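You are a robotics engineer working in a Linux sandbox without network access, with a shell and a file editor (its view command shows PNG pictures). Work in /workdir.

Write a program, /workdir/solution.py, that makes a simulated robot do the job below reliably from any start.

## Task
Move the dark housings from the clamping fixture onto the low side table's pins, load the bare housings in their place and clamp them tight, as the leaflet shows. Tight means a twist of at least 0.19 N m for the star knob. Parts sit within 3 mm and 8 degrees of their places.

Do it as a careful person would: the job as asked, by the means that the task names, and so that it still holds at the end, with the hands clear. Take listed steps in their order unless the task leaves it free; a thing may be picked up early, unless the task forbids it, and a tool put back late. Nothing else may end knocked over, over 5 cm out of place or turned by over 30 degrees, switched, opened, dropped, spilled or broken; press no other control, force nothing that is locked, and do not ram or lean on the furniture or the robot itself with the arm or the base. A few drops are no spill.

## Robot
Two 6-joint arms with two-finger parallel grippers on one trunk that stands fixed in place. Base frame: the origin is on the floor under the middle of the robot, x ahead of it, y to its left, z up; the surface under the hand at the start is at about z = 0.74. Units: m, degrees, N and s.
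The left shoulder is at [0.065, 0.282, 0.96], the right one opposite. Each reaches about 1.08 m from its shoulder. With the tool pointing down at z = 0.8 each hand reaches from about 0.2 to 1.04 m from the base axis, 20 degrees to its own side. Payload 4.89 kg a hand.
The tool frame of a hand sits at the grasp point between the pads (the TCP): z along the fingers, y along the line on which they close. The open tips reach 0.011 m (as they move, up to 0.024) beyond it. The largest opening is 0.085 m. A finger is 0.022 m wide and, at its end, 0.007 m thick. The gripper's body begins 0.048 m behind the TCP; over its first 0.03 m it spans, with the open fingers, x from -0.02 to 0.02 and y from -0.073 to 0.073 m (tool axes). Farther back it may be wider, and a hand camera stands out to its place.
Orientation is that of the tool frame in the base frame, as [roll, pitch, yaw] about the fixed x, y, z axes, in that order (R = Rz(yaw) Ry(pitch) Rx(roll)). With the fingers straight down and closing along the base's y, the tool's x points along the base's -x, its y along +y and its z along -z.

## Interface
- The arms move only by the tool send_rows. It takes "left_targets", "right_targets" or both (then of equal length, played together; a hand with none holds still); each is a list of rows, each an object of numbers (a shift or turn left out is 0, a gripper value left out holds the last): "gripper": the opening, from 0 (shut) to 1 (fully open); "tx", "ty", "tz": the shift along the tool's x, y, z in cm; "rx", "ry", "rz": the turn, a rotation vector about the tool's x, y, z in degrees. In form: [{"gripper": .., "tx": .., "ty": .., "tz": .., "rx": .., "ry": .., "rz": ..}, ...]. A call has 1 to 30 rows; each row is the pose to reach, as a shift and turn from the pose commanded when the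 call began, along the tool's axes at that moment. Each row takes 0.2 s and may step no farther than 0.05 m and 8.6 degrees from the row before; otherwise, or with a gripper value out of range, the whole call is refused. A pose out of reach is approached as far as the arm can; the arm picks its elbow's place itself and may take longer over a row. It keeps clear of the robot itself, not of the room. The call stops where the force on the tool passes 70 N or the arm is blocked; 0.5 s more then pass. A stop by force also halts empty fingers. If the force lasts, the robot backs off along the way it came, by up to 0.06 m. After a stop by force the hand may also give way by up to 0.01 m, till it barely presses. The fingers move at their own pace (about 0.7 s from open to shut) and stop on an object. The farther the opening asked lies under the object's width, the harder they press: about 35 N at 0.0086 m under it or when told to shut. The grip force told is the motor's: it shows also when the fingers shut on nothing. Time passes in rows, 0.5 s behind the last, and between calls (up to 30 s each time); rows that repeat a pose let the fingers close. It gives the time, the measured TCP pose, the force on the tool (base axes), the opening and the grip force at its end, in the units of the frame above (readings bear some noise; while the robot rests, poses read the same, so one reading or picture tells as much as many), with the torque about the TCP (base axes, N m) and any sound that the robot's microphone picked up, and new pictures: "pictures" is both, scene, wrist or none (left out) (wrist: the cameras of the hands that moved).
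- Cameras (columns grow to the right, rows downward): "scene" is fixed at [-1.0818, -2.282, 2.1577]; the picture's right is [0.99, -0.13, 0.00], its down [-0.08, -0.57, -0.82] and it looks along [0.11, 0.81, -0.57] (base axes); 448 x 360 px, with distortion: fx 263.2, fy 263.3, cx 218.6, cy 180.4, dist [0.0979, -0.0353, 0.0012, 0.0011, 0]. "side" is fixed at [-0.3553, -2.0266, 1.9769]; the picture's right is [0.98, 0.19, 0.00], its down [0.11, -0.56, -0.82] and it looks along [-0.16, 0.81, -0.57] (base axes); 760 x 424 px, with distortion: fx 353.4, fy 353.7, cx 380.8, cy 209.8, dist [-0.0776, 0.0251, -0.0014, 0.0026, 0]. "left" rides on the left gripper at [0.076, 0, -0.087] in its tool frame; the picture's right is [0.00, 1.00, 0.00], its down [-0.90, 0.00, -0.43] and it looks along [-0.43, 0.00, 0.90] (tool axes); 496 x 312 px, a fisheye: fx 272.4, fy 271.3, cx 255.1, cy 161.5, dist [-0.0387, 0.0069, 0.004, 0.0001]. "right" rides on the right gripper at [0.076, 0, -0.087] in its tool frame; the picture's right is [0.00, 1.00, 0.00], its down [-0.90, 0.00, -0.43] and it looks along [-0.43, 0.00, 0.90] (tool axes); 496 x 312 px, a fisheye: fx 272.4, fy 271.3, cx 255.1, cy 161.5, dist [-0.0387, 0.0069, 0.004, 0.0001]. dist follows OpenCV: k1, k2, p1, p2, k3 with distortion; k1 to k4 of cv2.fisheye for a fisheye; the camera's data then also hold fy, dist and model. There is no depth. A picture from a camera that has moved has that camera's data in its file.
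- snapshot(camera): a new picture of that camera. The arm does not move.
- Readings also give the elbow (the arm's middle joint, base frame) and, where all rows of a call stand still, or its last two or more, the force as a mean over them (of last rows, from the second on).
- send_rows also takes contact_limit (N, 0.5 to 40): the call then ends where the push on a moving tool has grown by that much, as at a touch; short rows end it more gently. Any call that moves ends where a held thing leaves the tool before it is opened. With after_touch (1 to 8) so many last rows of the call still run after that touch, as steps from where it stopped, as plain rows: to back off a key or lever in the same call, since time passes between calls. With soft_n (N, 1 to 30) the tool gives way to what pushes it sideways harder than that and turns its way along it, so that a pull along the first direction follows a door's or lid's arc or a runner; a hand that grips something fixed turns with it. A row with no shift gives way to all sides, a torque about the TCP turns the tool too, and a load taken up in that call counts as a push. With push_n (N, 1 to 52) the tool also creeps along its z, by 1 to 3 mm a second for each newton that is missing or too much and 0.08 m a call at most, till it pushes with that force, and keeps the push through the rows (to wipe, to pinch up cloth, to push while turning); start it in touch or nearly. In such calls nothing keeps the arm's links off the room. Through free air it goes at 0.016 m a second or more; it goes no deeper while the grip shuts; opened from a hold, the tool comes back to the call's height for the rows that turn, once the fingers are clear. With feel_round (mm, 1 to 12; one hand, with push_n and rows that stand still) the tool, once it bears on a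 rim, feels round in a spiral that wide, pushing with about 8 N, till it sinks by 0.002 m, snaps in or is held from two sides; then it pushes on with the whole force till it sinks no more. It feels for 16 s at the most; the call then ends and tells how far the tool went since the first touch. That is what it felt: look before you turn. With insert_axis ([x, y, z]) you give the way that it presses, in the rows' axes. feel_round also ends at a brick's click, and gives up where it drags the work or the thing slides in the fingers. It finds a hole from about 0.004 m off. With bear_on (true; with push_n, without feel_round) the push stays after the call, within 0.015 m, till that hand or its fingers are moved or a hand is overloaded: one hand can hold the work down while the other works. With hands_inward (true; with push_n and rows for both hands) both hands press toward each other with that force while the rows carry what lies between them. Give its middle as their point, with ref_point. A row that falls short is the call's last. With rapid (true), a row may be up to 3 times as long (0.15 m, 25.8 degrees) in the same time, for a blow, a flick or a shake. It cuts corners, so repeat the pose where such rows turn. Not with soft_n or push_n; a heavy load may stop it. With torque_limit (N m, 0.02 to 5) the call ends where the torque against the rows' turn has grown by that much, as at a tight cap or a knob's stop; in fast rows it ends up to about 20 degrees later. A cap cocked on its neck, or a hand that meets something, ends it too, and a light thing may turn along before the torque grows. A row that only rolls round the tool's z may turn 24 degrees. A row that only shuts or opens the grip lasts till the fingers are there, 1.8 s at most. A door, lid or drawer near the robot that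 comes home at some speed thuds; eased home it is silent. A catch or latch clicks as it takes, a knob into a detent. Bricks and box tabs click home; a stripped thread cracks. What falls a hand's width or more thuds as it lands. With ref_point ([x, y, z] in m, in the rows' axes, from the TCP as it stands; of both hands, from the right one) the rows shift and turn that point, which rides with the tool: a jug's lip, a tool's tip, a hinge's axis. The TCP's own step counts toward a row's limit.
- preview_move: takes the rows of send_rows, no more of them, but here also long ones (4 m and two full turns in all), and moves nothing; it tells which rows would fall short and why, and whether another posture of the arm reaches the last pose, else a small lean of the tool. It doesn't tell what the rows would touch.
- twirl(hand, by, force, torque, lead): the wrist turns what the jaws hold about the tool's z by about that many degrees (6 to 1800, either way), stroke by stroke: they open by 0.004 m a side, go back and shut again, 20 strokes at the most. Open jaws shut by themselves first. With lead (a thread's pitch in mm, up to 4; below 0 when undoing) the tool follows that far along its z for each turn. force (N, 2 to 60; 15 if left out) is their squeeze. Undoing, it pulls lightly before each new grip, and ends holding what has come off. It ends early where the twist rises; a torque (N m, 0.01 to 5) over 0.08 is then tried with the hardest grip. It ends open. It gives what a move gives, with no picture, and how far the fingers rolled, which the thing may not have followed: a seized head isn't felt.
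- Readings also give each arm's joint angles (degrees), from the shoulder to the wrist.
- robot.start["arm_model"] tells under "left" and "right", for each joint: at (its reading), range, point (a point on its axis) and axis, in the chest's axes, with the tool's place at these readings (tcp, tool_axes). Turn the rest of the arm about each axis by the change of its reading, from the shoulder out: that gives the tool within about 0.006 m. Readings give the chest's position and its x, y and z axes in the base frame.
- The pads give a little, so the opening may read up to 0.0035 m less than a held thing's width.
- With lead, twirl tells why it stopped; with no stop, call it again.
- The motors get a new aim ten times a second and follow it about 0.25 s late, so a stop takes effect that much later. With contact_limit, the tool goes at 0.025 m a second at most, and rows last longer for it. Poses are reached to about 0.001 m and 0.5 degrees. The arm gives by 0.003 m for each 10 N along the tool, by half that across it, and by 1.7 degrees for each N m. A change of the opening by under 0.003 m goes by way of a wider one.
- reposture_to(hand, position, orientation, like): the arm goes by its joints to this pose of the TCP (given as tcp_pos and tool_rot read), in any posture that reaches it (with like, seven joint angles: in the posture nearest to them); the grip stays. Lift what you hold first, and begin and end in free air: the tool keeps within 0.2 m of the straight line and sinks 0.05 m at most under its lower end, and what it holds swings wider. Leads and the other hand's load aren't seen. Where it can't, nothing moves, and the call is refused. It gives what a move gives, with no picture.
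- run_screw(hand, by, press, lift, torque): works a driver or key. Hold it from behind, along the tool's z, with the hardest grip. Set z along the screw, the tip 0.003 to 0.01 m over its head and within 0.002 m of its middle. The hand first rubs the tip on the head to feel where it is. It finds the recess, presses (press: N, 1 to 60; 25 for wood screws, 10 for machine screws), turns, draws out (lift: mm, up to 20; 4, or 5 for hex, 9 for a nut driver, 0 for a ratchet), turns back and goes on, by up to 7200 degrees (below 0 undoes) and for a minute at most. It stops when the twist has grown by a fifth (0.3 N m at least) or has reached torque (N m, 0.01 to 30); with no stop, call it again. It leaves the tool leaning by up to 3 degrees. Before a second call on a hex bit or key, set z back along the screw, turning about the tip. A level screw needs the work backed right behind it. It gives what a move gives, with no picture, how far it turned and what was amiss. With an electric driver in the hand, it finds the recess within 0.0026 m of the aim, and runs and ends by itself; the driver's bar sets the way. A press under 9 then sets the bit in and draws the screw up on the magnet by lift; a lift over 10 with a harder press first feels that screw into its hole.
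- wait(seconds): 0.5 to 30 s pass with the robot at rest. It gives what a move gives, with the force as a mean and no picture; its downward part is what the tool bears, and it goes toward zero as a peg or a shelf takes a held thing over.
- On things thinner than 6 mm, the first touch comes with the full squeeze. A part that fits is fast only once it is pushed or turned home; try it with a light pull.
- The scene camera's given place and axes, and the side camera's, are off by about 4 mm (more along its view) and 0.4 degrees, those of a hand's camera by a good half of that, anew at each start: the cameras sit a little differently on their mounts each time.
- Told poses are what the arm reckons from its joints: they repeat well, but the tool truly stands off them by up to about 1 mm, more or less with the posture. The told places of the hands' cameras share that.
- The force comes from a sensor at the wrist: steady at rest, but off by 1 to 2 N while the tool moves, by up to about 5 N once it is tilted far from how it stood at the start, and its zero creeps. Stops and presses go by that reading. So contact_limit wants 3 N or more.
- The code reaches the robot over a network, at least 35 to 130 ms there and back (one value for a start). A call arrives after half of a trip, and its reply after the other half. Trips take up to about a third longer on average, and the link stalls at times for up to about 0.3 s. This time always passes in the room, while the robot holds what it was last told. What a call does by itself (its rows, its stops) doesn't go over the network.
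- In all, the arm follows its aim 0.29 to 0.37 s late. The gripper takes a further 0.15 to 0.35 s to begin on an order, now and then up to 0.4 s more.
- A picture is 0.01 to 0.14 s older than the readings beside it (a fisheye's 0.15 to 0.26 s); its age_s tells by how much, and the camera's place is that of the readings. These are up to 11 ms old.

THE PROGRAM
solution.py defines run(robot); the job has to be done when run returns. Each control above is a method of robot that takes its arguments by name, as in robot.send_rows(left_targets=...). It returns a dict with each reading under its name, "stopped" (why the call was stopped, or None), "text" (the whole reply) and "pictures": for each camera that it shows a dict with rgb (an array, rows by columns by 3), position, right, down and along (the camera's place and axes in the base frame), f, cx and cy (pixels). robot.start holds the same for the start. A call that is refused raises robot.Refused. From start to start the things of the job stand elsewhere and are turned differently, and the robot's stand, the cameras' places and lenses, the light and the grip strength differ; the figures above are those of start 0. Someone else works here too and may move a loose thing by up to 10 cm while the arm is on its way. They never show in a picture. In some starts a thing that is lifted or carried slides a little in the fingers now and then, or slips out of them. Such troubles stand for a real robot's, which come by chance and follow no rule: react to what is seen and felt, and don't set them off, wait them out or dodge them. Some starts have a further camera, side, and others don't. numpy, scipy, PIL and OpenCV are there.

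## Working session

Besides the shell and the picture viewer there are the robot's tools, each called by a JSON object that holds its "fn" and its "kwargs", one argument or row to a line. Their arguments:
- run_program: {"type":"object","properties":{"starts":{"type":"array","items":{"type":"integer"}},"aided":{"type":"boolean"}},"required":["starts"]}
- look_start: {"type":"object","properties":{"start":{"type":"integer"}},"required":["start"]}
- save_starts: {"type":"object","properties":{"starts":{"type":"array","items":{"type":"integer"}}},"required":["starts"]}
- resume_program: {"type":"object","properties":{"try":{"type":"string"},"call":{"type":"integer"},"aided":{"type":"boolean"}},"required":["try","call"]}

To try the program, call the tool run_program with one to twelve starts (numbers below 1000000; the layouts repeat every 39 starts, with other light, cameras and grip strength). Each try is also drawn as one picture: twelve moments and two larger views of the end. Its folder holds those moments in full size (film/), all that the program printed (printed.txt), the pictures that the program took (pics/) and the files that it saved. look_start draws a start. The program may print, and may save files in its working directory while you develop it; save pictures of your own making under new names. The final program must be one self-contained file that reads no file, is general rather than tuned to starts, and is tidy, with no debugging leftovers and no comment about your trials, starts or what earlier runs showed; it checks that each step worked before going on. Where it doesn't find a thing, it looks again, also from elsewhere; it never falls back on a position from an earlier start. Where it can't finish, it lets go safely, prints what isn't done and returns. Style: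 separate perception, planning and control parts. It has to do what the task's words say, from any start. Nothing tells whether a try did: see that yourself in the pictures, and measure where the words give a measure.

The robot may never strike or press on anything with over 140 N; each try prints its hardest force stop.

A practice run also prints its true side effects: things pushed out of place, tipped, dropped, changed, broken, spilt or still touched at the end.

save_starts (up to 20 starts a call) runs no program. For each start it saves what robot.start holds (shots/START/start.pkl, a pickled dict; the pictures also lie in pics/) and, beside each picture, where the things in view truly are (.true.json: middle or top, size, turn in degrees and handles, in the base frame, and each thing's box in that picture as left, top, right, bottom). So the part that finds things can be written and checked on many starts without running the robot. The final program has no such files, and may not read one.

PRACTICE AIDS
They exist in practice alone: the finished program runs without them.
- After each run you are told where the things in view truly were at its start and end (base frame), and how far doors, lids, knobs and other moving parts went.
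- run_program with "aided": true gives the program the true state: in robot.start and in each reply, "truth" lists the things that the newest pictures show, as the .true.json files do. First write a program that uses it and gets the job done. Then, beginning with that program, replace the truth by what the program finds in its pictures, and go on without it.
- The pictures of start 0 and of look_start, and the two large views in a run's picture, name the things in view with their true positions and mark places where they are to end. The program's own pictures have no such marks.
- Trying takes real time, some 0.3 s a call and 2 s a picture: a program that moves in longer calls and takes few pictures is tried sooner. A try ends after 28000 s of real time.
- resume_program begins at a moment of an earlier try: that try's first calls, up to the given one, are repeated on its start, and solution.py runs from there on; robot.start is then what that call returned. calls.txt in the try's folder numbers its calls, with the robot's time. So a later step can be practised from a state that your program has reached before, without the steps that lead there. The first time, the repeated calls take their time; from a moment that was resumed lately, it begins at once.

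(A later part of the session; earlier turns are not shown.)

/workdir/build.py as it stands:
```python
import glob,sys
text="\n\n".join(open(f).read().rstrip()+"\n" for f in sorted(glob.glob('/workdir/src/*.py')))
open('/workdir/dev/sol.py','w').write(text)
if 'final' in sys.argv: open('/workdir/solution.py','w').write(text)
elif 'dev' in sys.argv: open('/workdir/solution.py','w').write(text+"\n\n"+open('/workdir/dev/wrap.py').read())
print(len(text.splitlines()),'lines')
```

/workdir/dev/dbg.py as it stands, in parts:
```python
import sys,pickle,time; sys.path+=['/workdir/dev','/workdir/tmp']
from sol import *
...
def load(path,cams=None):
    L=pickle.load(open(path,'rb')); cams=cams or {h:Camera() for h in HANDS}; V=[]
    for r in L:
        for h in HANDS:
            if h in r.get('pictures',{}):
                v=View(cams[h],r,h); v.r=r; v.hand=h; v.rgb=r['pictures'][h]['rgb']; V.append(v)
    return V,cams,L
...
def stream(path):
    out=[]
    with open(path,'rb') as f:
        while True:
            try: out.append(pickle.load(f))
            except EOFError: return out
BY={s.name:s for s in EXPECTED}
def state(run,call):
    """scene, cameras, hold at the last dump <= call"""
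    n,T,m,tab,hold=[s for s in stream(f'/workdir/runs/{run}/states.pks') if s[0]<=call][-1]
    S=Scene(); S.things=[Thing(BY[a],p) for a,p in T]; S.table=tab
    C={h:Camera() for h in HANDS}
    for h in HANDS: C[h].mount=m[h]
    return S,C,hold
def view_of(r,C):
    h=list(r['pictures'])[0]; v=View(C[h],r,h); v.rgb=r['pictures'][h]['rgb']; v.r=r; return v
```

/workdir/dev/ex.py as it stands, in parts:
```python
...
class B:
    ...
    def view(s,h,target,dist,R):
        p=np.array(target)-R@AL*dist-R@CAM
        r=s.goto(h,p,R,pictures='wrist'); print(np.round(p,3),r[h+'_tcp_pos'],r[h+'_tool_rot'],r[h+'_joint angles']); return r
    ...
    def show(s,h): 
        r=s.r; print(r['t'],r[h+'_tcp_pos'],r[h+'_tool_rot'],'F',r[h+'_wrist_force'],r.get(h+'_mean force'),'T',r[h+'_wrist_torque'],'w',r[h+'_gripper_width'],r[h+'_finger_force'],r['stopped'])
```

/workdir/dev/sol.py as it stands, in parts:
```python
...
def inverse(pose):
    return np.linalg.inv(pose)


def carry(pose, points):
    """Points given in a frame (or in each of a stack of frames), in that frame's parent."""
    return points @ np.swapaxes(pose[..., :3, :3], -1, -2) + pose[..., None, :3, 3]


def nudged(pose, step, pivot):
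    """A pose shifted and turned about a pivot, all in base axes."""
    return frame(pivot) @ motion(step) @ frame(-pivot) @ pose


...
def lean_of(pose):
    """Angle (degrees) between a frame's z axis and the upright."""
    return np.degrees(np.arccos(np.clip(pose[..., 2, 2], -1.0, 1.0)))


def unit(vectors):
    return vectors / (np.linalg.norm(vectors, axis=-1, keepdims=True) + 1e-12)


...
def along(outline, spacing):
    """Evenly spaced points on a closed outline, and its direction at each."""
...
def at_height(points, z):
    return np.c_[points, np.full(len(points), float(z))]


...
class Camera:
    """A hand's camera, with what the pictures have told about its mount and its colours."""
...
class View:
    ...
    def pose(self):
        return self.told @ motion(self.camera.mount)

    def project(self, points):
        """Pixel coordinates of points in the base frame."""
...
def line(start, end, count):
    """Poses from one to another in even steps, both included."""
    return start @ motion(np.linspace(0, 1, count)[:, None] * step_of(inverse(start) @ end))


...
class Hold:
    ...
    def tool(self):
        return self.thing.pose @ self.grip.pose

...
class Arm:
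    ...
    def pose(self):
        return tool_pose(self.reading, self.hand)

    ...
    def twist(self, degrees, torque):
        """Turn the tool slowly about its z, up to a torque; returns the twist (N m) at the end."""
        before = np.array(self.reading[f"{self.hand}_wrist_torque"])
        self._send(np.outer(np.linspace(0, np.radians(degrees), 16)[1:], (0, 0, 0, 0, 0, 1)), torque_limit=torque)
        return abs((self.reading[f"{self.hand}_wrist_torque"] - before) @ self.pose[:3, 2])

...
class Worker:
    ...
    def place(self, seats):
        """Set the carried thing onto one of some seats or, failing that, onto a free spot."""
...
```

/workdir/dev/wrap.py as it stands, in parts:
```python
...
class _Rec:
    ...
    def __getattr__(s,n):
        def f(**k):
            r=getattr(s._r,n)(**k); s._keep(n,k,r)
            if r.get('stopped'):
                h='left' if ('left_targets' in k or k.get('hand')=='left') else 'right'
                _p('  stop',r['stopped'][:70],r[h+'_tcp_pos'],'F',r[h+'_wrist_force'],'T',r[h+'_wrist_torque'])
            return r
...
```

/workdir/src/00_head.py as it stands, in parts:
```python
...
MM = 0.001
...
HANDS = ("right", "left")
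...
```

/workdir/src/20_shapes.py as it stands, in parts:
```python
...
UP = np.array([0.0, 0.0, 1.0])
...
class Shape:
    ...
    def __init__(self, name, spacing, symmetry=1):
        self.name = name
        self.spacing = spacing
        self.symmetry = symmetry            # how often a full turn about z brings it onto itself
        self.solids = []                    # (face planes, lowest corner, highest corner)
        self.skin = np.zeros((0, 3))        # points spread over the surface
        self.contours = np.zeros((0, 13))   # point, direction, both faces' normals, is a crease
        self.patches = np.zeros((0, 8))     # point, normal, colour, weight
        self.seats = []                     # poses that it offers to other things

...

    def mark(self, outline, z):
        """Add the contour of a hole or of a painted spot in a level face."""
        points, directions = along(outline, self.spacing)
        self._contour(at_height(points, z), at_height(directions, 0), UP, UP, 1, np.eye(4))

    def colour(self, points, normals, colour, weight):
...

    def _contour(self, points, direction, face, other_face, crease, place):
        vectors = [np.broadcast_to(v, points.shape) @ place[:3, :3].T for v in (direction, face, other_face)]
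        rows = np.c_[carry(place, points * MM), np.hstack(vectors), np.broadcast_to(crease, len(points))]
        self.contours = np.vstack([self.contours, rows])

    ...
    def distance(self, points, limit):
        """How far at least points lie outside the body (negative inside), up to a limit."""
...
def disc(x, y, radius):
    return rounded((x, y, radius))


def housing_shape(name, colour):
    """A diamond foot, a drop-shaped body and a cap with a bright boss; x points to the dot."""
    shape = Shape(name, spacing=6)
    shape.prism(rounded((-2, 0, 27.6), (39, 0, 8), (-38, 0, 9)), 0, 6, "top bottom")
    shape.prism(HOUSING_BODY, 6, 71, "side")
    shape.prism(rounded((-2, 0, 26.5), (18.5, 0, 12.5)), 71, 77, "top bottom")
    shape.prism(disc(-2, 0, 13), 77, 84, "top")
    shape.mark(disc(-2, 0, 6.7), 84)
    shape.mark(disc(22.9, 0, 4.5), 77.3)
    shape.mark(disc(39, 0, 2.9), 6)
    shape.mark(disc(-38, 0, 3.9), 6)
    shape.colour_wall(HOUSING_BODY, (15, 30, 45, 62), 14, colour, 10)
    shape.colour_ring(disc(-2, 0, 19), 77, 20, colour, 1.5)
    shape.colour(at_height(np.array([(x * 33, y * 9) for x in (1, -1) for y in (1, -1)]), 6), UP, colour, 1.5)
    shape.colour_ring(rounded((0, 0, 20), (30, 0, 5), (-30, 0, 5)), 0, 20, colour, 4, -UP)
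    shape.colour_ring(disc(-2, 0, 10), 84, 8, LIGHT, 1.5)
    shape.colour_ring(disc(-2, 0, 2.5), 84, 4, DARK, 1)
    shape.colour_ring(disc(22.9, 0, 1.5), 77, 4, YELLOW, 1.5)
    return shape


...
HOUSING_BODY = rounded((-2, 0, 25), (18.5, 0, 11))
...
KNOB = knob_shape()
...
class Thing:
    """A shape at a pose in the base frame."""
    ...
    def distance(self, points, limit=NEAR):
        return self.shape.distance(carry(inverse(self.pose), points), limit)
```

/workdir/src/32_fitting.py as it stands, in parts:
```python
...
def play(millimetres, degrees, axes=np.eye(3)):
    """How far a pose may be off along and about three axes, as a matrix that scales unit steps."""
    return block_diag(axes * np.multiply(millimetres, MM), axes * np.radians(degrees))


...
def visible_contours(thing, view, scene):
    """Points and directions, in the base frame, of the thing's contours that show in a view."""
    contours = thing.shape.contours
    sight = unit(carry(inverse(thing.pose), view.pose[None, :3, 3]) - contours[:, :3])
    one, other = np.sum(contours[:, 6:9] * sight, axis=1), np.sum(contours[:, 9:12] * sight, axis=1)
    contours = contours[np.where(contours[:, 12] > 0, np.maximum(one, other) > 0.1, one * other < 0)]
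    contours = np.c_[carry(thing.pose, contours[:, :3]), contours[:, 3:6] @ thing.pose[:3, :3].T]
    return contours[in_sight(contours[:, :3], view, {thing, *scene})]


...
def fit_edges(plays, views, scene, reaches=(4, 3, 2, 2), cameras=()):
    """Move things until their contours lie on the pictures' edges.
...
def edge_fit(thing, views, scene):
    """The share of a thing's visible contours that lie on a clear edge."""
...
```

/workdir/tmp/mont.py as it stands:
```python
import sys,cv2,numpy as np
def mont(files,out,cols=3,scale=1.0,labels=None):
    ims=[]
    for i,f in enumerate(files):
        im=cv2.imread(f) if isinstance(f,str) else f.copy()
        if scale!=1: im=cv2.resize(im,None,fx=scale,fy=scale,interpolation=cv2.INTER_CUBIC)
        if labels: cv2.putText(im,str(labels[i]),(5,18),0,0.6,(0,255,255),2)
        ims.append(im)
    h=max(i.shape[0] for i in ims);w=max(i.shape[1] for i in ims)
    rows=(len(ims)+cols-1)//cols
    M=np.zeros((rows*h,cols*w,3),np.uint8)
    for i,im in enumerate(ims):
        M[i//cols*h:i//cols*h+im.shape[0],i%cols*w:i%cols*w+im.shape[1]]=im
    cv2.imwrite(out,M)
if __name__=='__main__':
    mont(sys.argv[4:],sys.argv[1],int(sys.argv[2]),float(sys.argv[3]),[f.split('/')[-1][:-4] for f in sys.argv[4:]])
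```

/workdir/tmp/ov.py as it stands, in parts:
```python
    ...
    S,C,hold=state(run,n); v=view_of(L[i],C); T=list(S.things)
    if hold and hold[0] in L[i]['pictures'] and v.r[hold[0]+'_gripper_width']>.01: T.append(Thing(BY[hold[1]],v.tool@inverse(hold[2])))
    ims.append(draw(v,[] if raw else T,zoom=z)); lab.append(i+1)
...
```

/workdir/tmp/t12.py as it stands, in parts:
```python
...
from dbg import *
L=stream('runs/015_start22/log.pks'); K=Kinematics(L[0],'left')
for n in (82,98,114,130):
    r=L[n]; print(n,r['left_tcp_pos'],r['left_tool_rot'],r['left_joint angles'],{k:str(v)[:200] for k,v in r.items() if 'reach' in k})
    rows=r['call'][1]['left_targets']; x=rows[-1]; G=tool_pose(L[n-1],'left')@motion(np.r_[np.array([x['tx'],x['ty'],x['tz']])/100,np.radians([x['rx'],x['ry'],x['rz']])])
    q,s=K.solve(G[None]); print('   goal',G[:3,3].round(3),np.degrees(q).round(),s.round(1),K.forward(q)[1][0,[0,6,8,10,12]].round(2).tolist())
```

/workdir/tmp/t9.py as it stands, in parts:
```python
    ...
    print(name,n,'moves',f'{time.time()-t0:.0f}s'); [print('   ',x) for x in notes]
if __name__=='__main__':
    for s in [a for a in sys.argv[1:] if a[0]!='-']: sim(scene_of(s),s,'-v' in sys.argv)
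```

View /workdir/tmp/b.png

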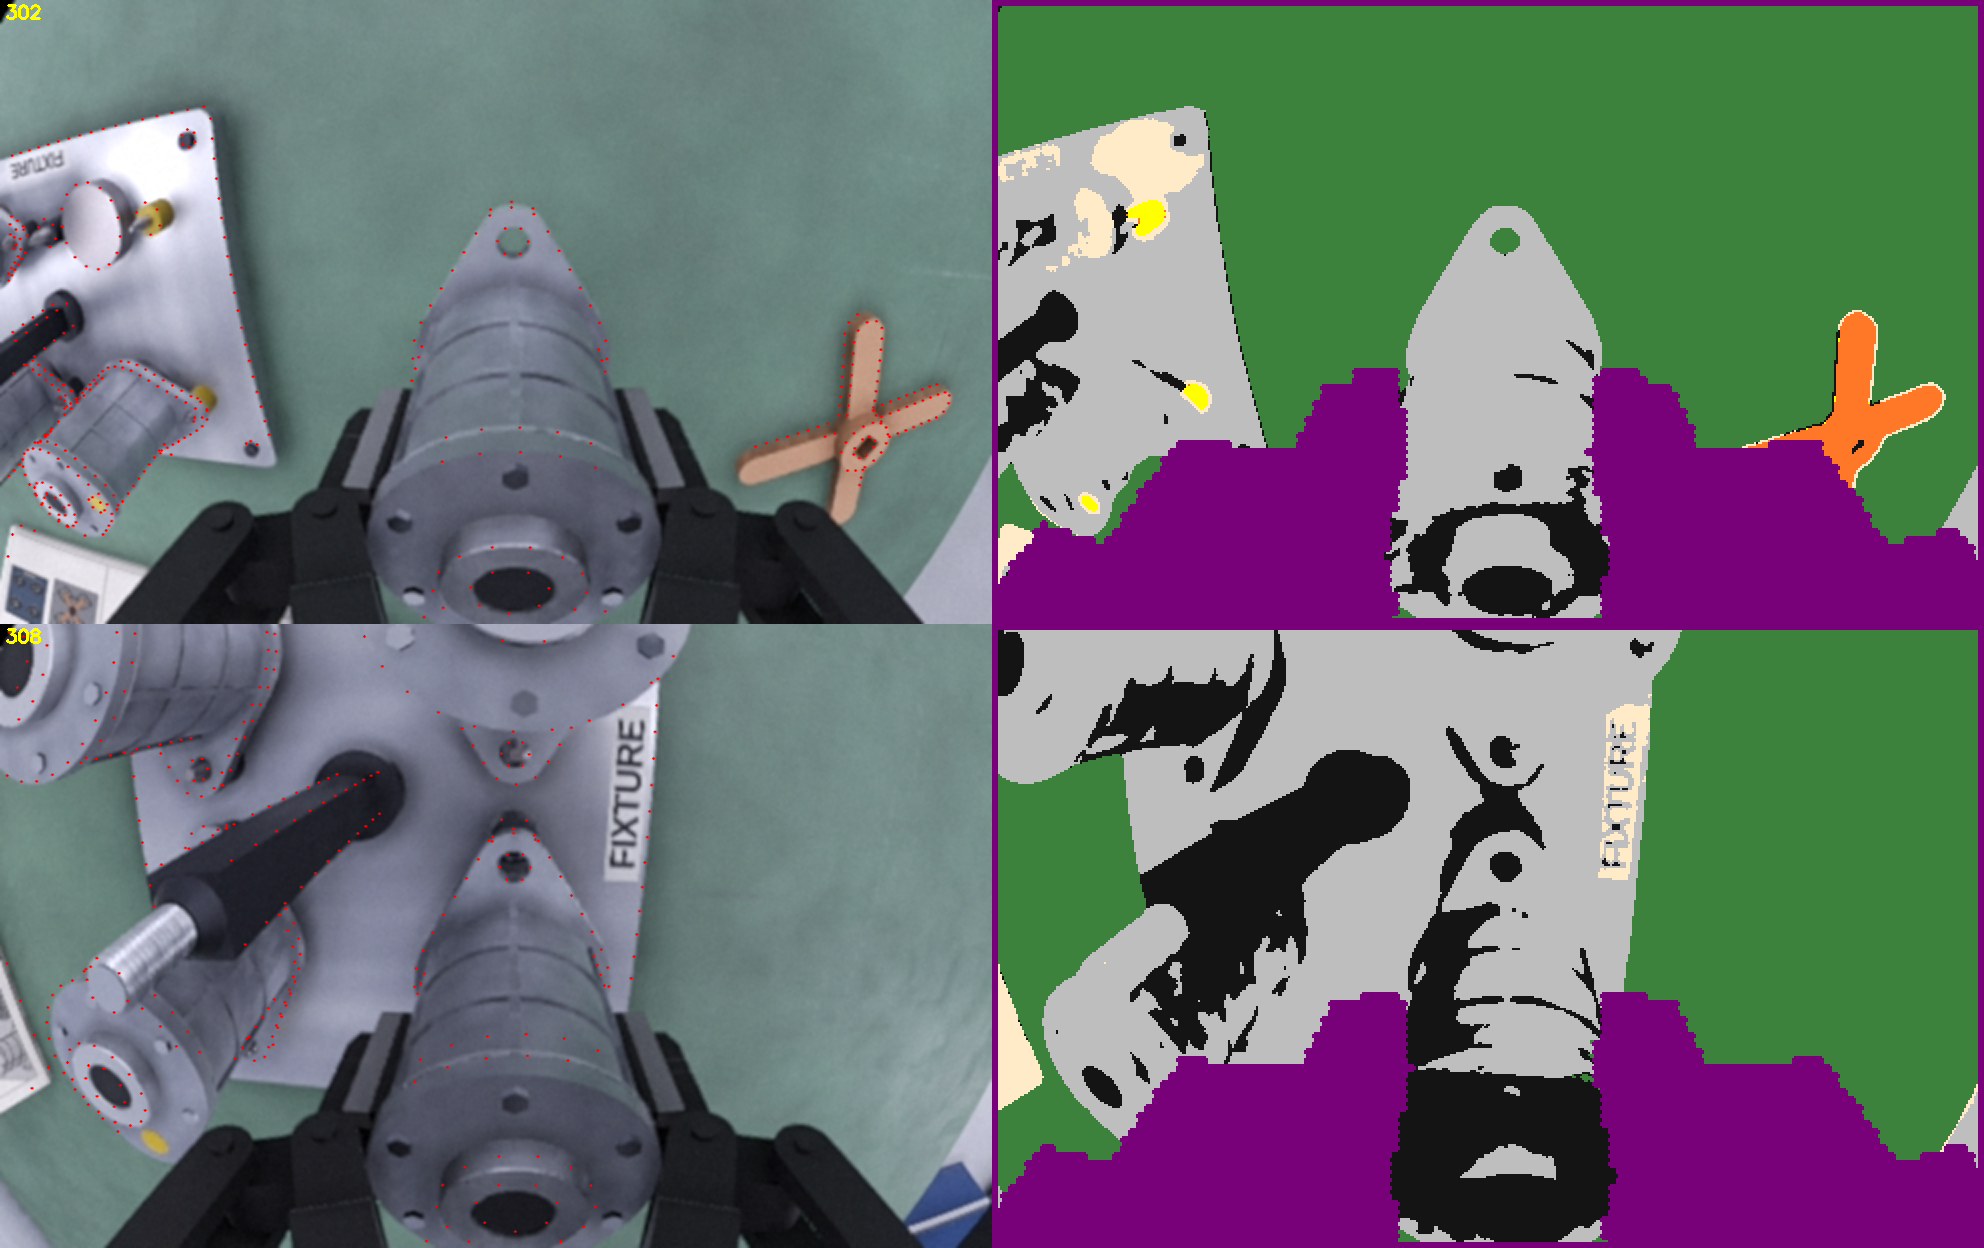

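View /workdir/tmp/a.png

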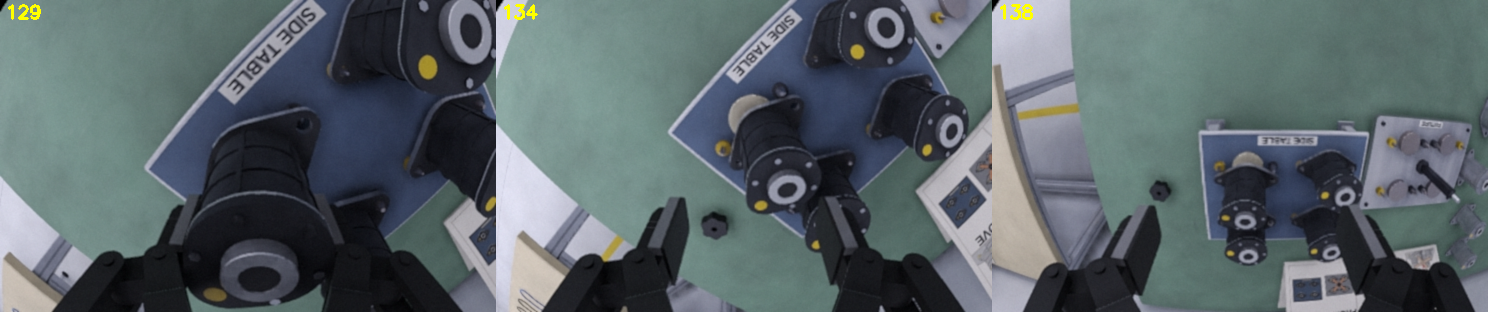

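```bash
cd /workdir && cat > tmp/rd.py <<'E'
import sys; sys.path+=['/workdir/dev']
from dbg import *
L=stream(f'/workdir/runs/{sys.argv[1]}/log.pks'); h=sys.argv[4] if len(sys.argv)>4 else 'right'
for n in range(int(sys.argv[2]),int(sys.argv[3])+1):
    r=L[n-1]; c,k=r['call']; rows=k.get(h+'_targets') or []
    T=r.get('truth'); T=T['things'] if isinstance(T,dict) else (T or [])
    near=min(T,key=lambda x:np.linalg.norm(np.subtract(x['centre'],r[h+'_tcp_pos'])),default=None)
    print(n,r['t'],c,len(rows),{a:round(b,2) for a,b in rows[-1].items() if abs(b)>.005} if rows else '',r[h+'_tcp_pos'],r[h+'_tool_rot'],'F',r[h+'_wrist_force'],'T',r[h+'_wrist_torque'],'w',r[h+'_gripper_width'],r[h+'_finger_force'],near and (near['centre'],near['yaw'],near['tilt']),{a:b for a,b in r.items() if 'sound' in a or 'heard' in a},(r['stopped'] or '')[:20])
E
python3 tmp/rd.py 015_start4 129 134; echo;  python3 tmp/rd.py 015_start4 183 188; python3 - <<'E'
import sys; sys.path+=['/workdir/dev']
from dbg import *
ks=set()
for s in (0,4,22):
    for r in stream(f'/workdir/runs/015_start{s}/log.pks'):
        for k in r:
            if k not in ks: ks.add(k)
print([k for k in ks if not k.startswith(('left_','right_'))])
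E
```

```text
129 283.7 send_rows 1 {} [0.7011, -0.5958, 0.8872] [179.8, -1.3, 133.2] F [0.1, -0.1, -3.3] T [-0.01, 0.01, 0.0] w 0.0512 42.2 ([0.697, -0.592, 0.874], -90.0, 1) {} 
130 284.8 send_rows 1 {'tx': -0.05, 'ty': -0.08, 'tz': 0.09, 'rx': -0.09, 'ry': -0.49, 'rz': 0.07} [0.7013, -0.597, 0.8859] [179.8, -1.3, 133.2] F [-0.2, 0.1, -3.3] T [-0.03, -0.03, 0.0] w 0.0512 41.3 ([0.697, -0.593, 0.873], -90.0, 1) {} 
131 288.1 send_rows 13 {'tx': -0.01, 'ty': -0.02, 'tz': 2.67, 'rx': -0.09, 'ry': -0.49, 'rz': 0.07} [0.7012, -0.5964, 0.8643] [-180.0, -0.1, 133.1] F [-0.2, -0.4, -2.0] T [0.0, -0.04, 0.0] w 0.0512 42.6 ([0.697, -0.593, 0.851], -90.0, 0) {} stopped in row 13 (r
132 289.4 send_rows 1 {'gripper': 0.73} [0.7012, -0.597, 0.8628] [179.8, -0.4, 133.1] F [-1.2, -1.4, -2.9] T [-0.05, 0.01, 0.02] w 0.0624 0.0 ([0.699, -0.591, 0.854], -90.0, 4) {} 
133 292.1 send_rows 9 {'tz': -9.84} [0.7007, -0.5978, 0.9626] [179.6, -0.4, 133.1] F [0.3, 0.2, -0.3] T [-0.03, 0.04, -0.01] w 0.0628 0.0 ([0.723, -0.597, 0.851], -89.0, 13) {} 
134 293.0 send_rows 1 {} [0.7007, -0.5977, 0.9624] [179.7, -0.5, 133.1] F [0.5, 0.1, -0.2] T [-0.03, 0.08, 0.0] w 0.0628 0.1 ([0.723, -0.595, 0.851], -88.0, 12) {} 

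183 411.8 send_rows 1 {} [0.6919, -0.5965, 0.8846] [179.9, 15.6, -134.8] F [-0.8, -0.4, -2.2] T [0.0, -0.07, 0.0] w 0.0528 43.6 ([0.696, -0.593, 0.873], -90.0, 0) {} 
184 412.8 send_rows 1 {'tx': -0.06, 'ty': -0.04, 'tz': 0.03, 'rx': -0.09, 'ry': 0.34, 'rz': 0.15} [0.693, -0.5958, 0.885] [179.5, 15.2, -134.9] F [-0.5, -0.2, -2.4] T [-0.02, -0.04, 0.0] w 0.0528 42.7 ([0.697, -0.592, 0.873], -90.0, 0) {} 
185 416.3 send_rows 14 {'tx': 0.79, 'ty': -0.04, 'tz': 2.64, 'rx': 0.28, 'ry': -0.06, 'rz': 0.06} [0.6929, -0.5962, 0.8627] [179.8, 15.3, -134.9] F [-0.9, 0.1, -2.1] T [-0.07, -0.06, -0.01] w 0.0528 42.8 ([0.697, -0.593, 0.851], -90.0, 0) {} stopped in row 14 (r
186 417.6 send_rows 1 {'gripper': 0.75} [0.6925, -0.596, 0.8627] [179.8, 15.3, -134.9] F [-1.0, -0.4, 0.8] T [0.01, -0.1, -0.01] w 0.064 0.0 ([0.697, -0.593, 0.851], -90.0, 0) {} 
187 420.2 send_rows 9 {'tz': -9.96} [0.674, -0.6143, 0.9589] [179.8, 15.3, -134.9] F [-0.5, 0.0, 0.3] T [-0.02, -0.06, -0.03] w 0.064 0.1 ([0.697, -0.593, 0.851], -90.0, 0) {} 
188 421.1 send_rows 1 {} [0.674, -0.6143, 0.9587] [179.8, 15.3, -134.9] F [-0.5, -0.1, 0.3] T [-0.03, -0.04, -0.02] w 0.064 0.0 ([0.697, -0.593, 0.851], -90.0, 0) {} 
['stopped in row 13 (right hand)', 'stopped in row 14 (right hand)', 'arm_model', 'stopped in row 8 (right hand)', "left joints allow a turn about the tool's z of", 'fingers rolled', 't', 'stopped in row 10 (right hand)', 'stopped', "right joints allow a turn about the tool's z of", 'stopped in row 9 (right hand)', 'left hand out of reach, approached as far as the arm can', 'stopped in row 13 (left hand)', 'stopped in row 11 (right hand)', 'chest axes', 'pictures', 'stopped in row 15 (left hand)', 'call', 'stopped in row 12 (right hand)', 'stopped in row 3 (right hand)', 'truth', 'chest position', 'strokes']
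```

```bash
cd /workdir && cat > tmp/t13.py <<'E'
import sys; sys.path+=['/workdir/dev']
from dbg import *
ims=[]
for run,n in (('015_start4',302),('015_start4',374),('015_start0',61),('015_start0',38)):
    L=stream(f'runs/{run}/log.pks'); S,C,hold=state(run,n); v=view_of(L[n-1],C); P=v.tool@inverse(hold[2])
    g=np.arange(-35,35,.2); X,Y=np.meshgrid(g,g)
    def samp(pts):
        uv=v.project(carry(P,pts.reshape(-1,3)*MM)).reshape(*pts.shape[:2],2).astype(np.float32)
        im=cv2.remap(v.rgb[...,::-1].copy(),uv,None,cv2.INTER_CUBIC).astype(np.float32); return np.clip(im*150/np.percentile(im,70),0,255).astype(np.uint8)
    im=samp(np.dstack([X,Y,X*0+78.5]))
    for k in range(-30,31,10): 
        u=int((k+35)*5); cv2.line(im,(u,0),(u,8),(0,0,255)); cv2.line(im,(0,u),(8,u),(0,0,255))
    ims.append(im)
    pts,_=along(HOUSING_BODY,.5); Z=np.arange(80,0,-.25)
    W=np.stack([np.c_[pts,np.full(len(pts),z)] for z in Z]); im=samp(W)
    for k in range(0,80,10): cv2.line(im,(0,(80-k)*4),(8,(80-k)*4),(0,0,255))
    ims.append(im)
mont(ims,'tmp/a.png',4)
E
python3 tmp/t13.py
```

```text
(no output)
```

View /workdir/tmp/a.png

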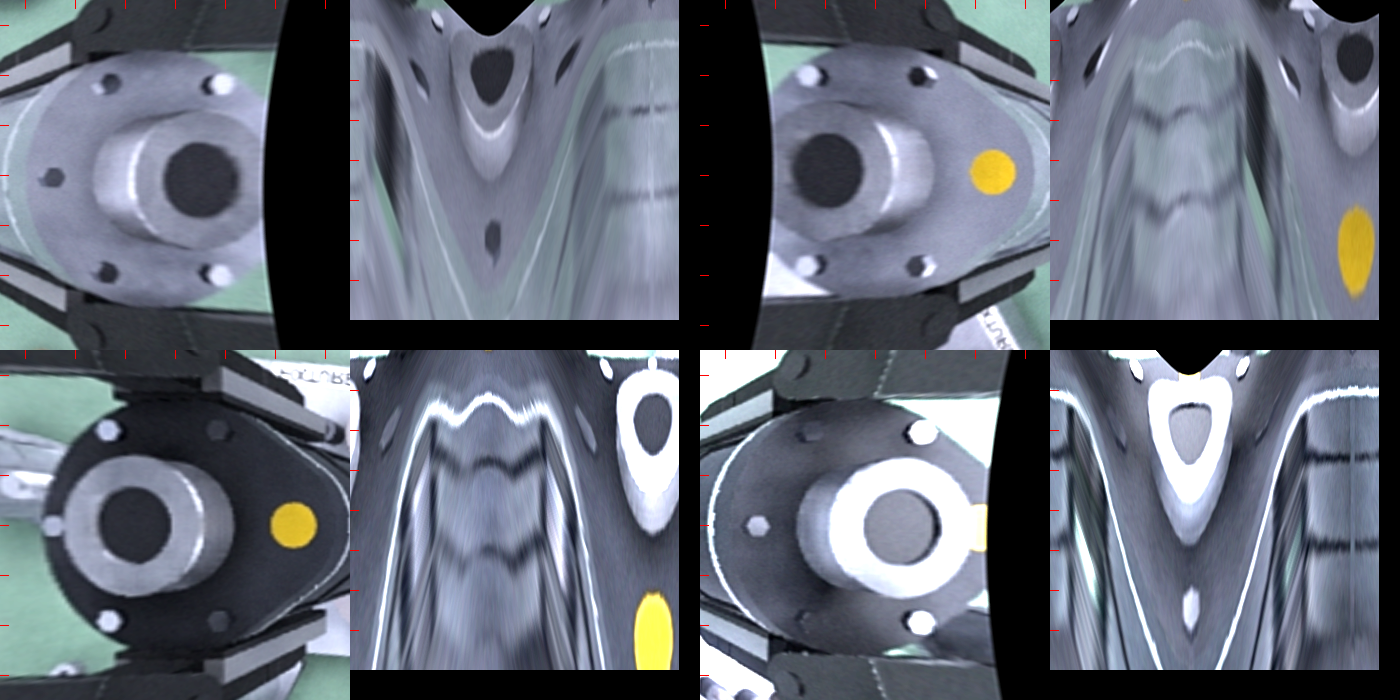

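```bash
cd /workdir && python3 - <<'E'
p='src/20_shapes.py'; s=open(p).read()
s=s.replace("self.contours = np.zeros((0, 13))   # point, direction, both faces' normals, is a crease","self.contours = np.zeros((0, 14))   # point, direction, both faces' normals, is a crease, range")
s=s.replace('''    def mark(self, outline, z):
        """Add the contour of a hole or of a painted spot in a level face."""
        points, directions = along(outline, self.spacing)
        self._contour(at_height(points, z), at_height(directions, 0), UP, UP, 1, np.eye(4))
''','''    def mark(self, outline, z, within=np.inf):
        """Add the contour of a hole or of a spot in a level face, which shows within some distance."""
        points, directions = along(outline, self.spacing)
        self._contour(at_height(points, z), at_height(directions, 0), UP, UP, 1, np.eye(4), within * MM)
''')
s=s.replace('''    def _contour(self, points, direction, face, other_face, crease, place):
        vectors = [np.broadcast_to(v, points.shape) @ place[:3, :3].T for v in (direction, face, other_face)]
        rows = np.c_[carry(place, points * MM), np.hstack(vectors), np.broadcast_to(crease, len(points))]
''','''    def _contour(self, points, direction, face, other_face, crease, place, within=np.inf):
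        vectors = [np.broadcast_to(v, points.shape) @ place[:3, :3].T for v in (direction, face, other_face)]
        rows = np.c_[carry(place, points * MM), np.hstack(vectors), np.broadcast_to(crease, len(points)),
                     np.full(len(points), within)]
''')
s=s.replace('''    shape.mark(disc(39, 0, 2.9), 6)
''','''    shape.mark(disc(-2, 0, 13), 77, within=150)
    for angle in np.radians((60, 120, 180, 240, 300)):
        shape.mark(disc(-2 + 22 * np.cos(angle), 22 * np.sin(angle), 2.2), 78.5, within=150)
    shape.mark(disc(39, 0, 2.9), 6)
''')
open(p,'w').write(s)
p='src/32_fitting.py'; s=open(p).read()
s=s.replace('''    sight = unit(carry(inverse(thing.pose), view.pose[None, :3, 3]) - contours[:, :3])
''','''    eye = carry(inverse(thing.pose), view.pose[None, :3, 3])
    contours = contours[np.linalg.norm(eye - contours[:, :3], axis=1) < contours[:, 13]]
    sight = unit(eye - contours[:, :3])
''')
open(p,'w').write(s)
E
python3 build.py; cat > tmp/t14.py <<'E'
import sys; sys.path+=['/workdir/dev']
from dbg import *
import os
def cases():
    if os.path.exists('tmp/inhand.pkl'): return pickle.load(open('tmp/inhand.pkl','rb'))
    out=[]
    for run in ('015_start0','015_start22','015_start4'):
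        L=stream(f'runs/{run}/log.pks'); first=None
        for n,T,m,tab,hold in stream(f'runs/{run}/states.pks'):
            if not hold: first=None; continue
            r=L[n-1]
            if hold[0] not in r['pictures']: continue
            if first is None: first=hold[2]
            tr=r['truth']; tr=tr['things'] if isinstance(tr,dict) else tr
            x=min(tr,key=lambda x:np.linalg.norm(np.subtract(x['centre'],r[hold[0]+'_tcp_pos'])))
            out.append((run,n,r,m,hold[1],first,x))
    pickle.dump(out,open('tmp/inhand.pkl','wb')); return out
def fit_held(thing,view,spread,tries,wide):
    rng=np.random.default_rng(0); best=(-1,None)
    for k in range(tries):
        st=rng.normal(size=6)*(k>0)*wide
        rv=Thing(thing.shape,nudged(thing.pose,spread@st,thing.middle))
        fit_edges({rv:spread},[view],[],(7,4,3,2) if k else (4,3,2))
        f=edge_fit(rv,[view],[])
        if f-0.02*(k>0)>best[0]: best=(f,rv.pose)
    thing.pose=best[1]; return best[0]
if __name__=='__main__':
  for slip,tries,wide in ((0,1,1),(0,16,1),(1,16,1),(1,40,1),(2,40,1.5)):
    rng=np.random.default_rng(1); R={}; t=time.time(); bad=[]
    for run,n,r,m,name,g,x in cases():
        C={h:Camera() for h in HANDS}
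        for h in HANDS: C[h].mount=m[h]
        v=view_of(r,C); ax=v.tool[:3,:3]; th=Thing(BY[name],v.tool@inverse(g))
        th.pose=nudged(th.pose,play((2,0,3),(0,3,2),ax)@rng.normal(size=6)*slip,v.tool[:3,3])
        f=fit_held(th,v,play((3,.6,4),(.7,4,4),ax),tries,wide)
        e=(th.middle-x['centre'])*1e3; Rm=th.pose[:3,:3]; md=360/th.shape.symmetry
        dy=(np.degrees(np.arctan2(Rm[1,0],Rm[0,0]))-x['yaw']-(30 if th.shape is KNOB else 0)+md/2)%md-md/2
        row=(np.hypot(*e[:2]),abs(e[2]),abs(dy),abs(lean_of(th.pose)-x['tilt']),f); R.setdefault(name,[]).append(row)
        if row[0]>3 or row[1]>2.2 or row[2]>3 or row[3]>2.2: bad.append((run[9:],n,name[:4],np.round(row,1).tolist()))
    print('slip',slip,tries,wide,f'{(time.time()-t)/len(cases()):.2f}s',len(bad),'bad',bad[:4])
    for k,a in R.items(): a=np.array(a); print('  ',k,len(a),'mean',a.mean(0).round(2),'max',a.max(0).round(1),'minfit',a[:,4].min().round(2))
E
OMP_NUM_THREADS=1 OPENBLAS_NUM_THREADS=1 python3 tmp/t14.py
```

```text
1718 lines
slip 0 1 1 0.05s 0 bad []
   dark housing 50 mean [1.1  0.55 0.52 0.43 0.54] max [2.6 2.1 2.  2.1 0.8] minfit 0.22
   bare housing 55 mean [0.91 0.43 0.45 0.4  0.51] max [1.8 1.9 2.2 1.2 0.6] minfit 0.36
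   spider 12 mean [1.32 0.41 0.24 0.32 0.59] max [2.2 0.7 0.6 0.7 0.7] minfit 0.56
   star knob 9 mean [1.12 0.5  0.41 0.56 0.63] max [1.7 0.9 0.7 1.  0.7] minfit 0.56
slip 0 16 1 0.19s 0 bad []
   dark housing 50 mean [1.28 0.41 0.4  0.37 0.61] max [2.6 1.1 1.7 0.8 0.8] minfit 0.37
   bare housing 55 mean [1.07 0.44 0.33 0.41 0.54] max [2.  1.2 1.3 0.8 0.6] minfit 0.48
   spider 12 mean [1.34 0.39 0.22 0.35 0.59] max [2.2 0.7 0.5 0.7 0.7] minfit 0.56
   star knob 9 mean [1.11 0.61 0.46 0.57 0.63] max [2.6 1.3 1.3 1.  0.7] minfit 0.56
slip 1 16 1 0.18s 22 bad [('0', 107, 'dark', [3.5, 0.8, 0.3, 4.2, 0.4]), ('0', 137, 'bare', [3.8, 0.8, 1.4, 3.3, 0.4]), ('0', 188, 'bare', [3.0, 3.4, 0.1, 4.6, 0.4]), ('0', 190, 'bare', [1.2, 5.5, 1.0, 2.4, 0.3])]
   dark housing 50 mean [1.54 0.78 0.86 0.81 0.54] max [5.2 3.3 3.8 4.2 0.7] minfit 0.32
   bare housing 55 mean [1.55 1.04 0.67 1.15 0.49] max [6.1 5.5 2.8 5.3 0.6] minfit 0.3
   spider 12 mean [1.46 0.39 0.3  0.77 0.56] max [2.2 1.  0.9 4.  0.6] minfit 0.39
   star knob 9 mean [1.22 0.78 0.49 0.52 0.62] max [1.7 1.9 0.8 1.3 0.7] minfit 0.55
slip 1 40 1 0.38s 10 bad [('0', 188, 'bare', [3.0, 3.4, 0.1, 4.6, 0.4]), ('0', 190, 'bare', [1.2, 5.5, 1.0, 2.4, 0.3]), ('22', 47, 'dark', [1.7, 1.1, 0.5, 2.7, 0.4]), ('22', 296, 'bare', [3.4, 1.2, 0.3, 3.0, 0.4])]
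   dark housing 50 mean [1.29 0.51 0.65 0.49 0.58] max [2.7 1.3 3.8 2.7 0.7] minfit 0.33
   bare housing 55 mean [1.36 0.89 0.47 0.84 0.52] max [4.7 5.5 1.4 4.6 0.6] minfit 0.32
   spider 12 mean [1.45 0.37 0.3  0.72 0.58] max [2.2 0.9 0.9 4.  0.6] minfit 0.39
   star knob 9 mean [1.11 0.45 0.59 0.56 0.64] max [1.7 0.7 1.  1.1 0.7] minfit 0.57
slip 2 40 1.5 0.40s 70 bad [('0', 38, 'dark', [4.8, 5.5, 0.9, 5.9, 0.4]), ('0', 61, 'dark', [1.2, 0.6, 9.8, 0.6, 0.4]), ('0', 65, 'dark', [3.3, 0.7, 2.2, 2.3, 0.4]), ('0', 67, 'dark', [3.4, 1.3, 2.5, 3.3, 0.4])]
   dark housing 50 mean [2.34 1.97 1.76 2.03 0.43] max [ 7.6  9.7 10.  10.7  0.7] minfit 0.25
   bare housing 55 mean [2.6  2.51 2.43 2.4  0.4 ] max [ 8.7 18.2 12.9  8.2  0.6] minfit 0.23
   spider 12 mean [1.87 0.88 0.72 2.25 0.47] max [4.2 4.9 2.6 8.2 0.6] minfit 0.27
   star knob 9 mean [1.74 1.24 0.87 0.86 0.62] max [2.7 2.2 1.7 2.4 0.7] minfit 0.53
```

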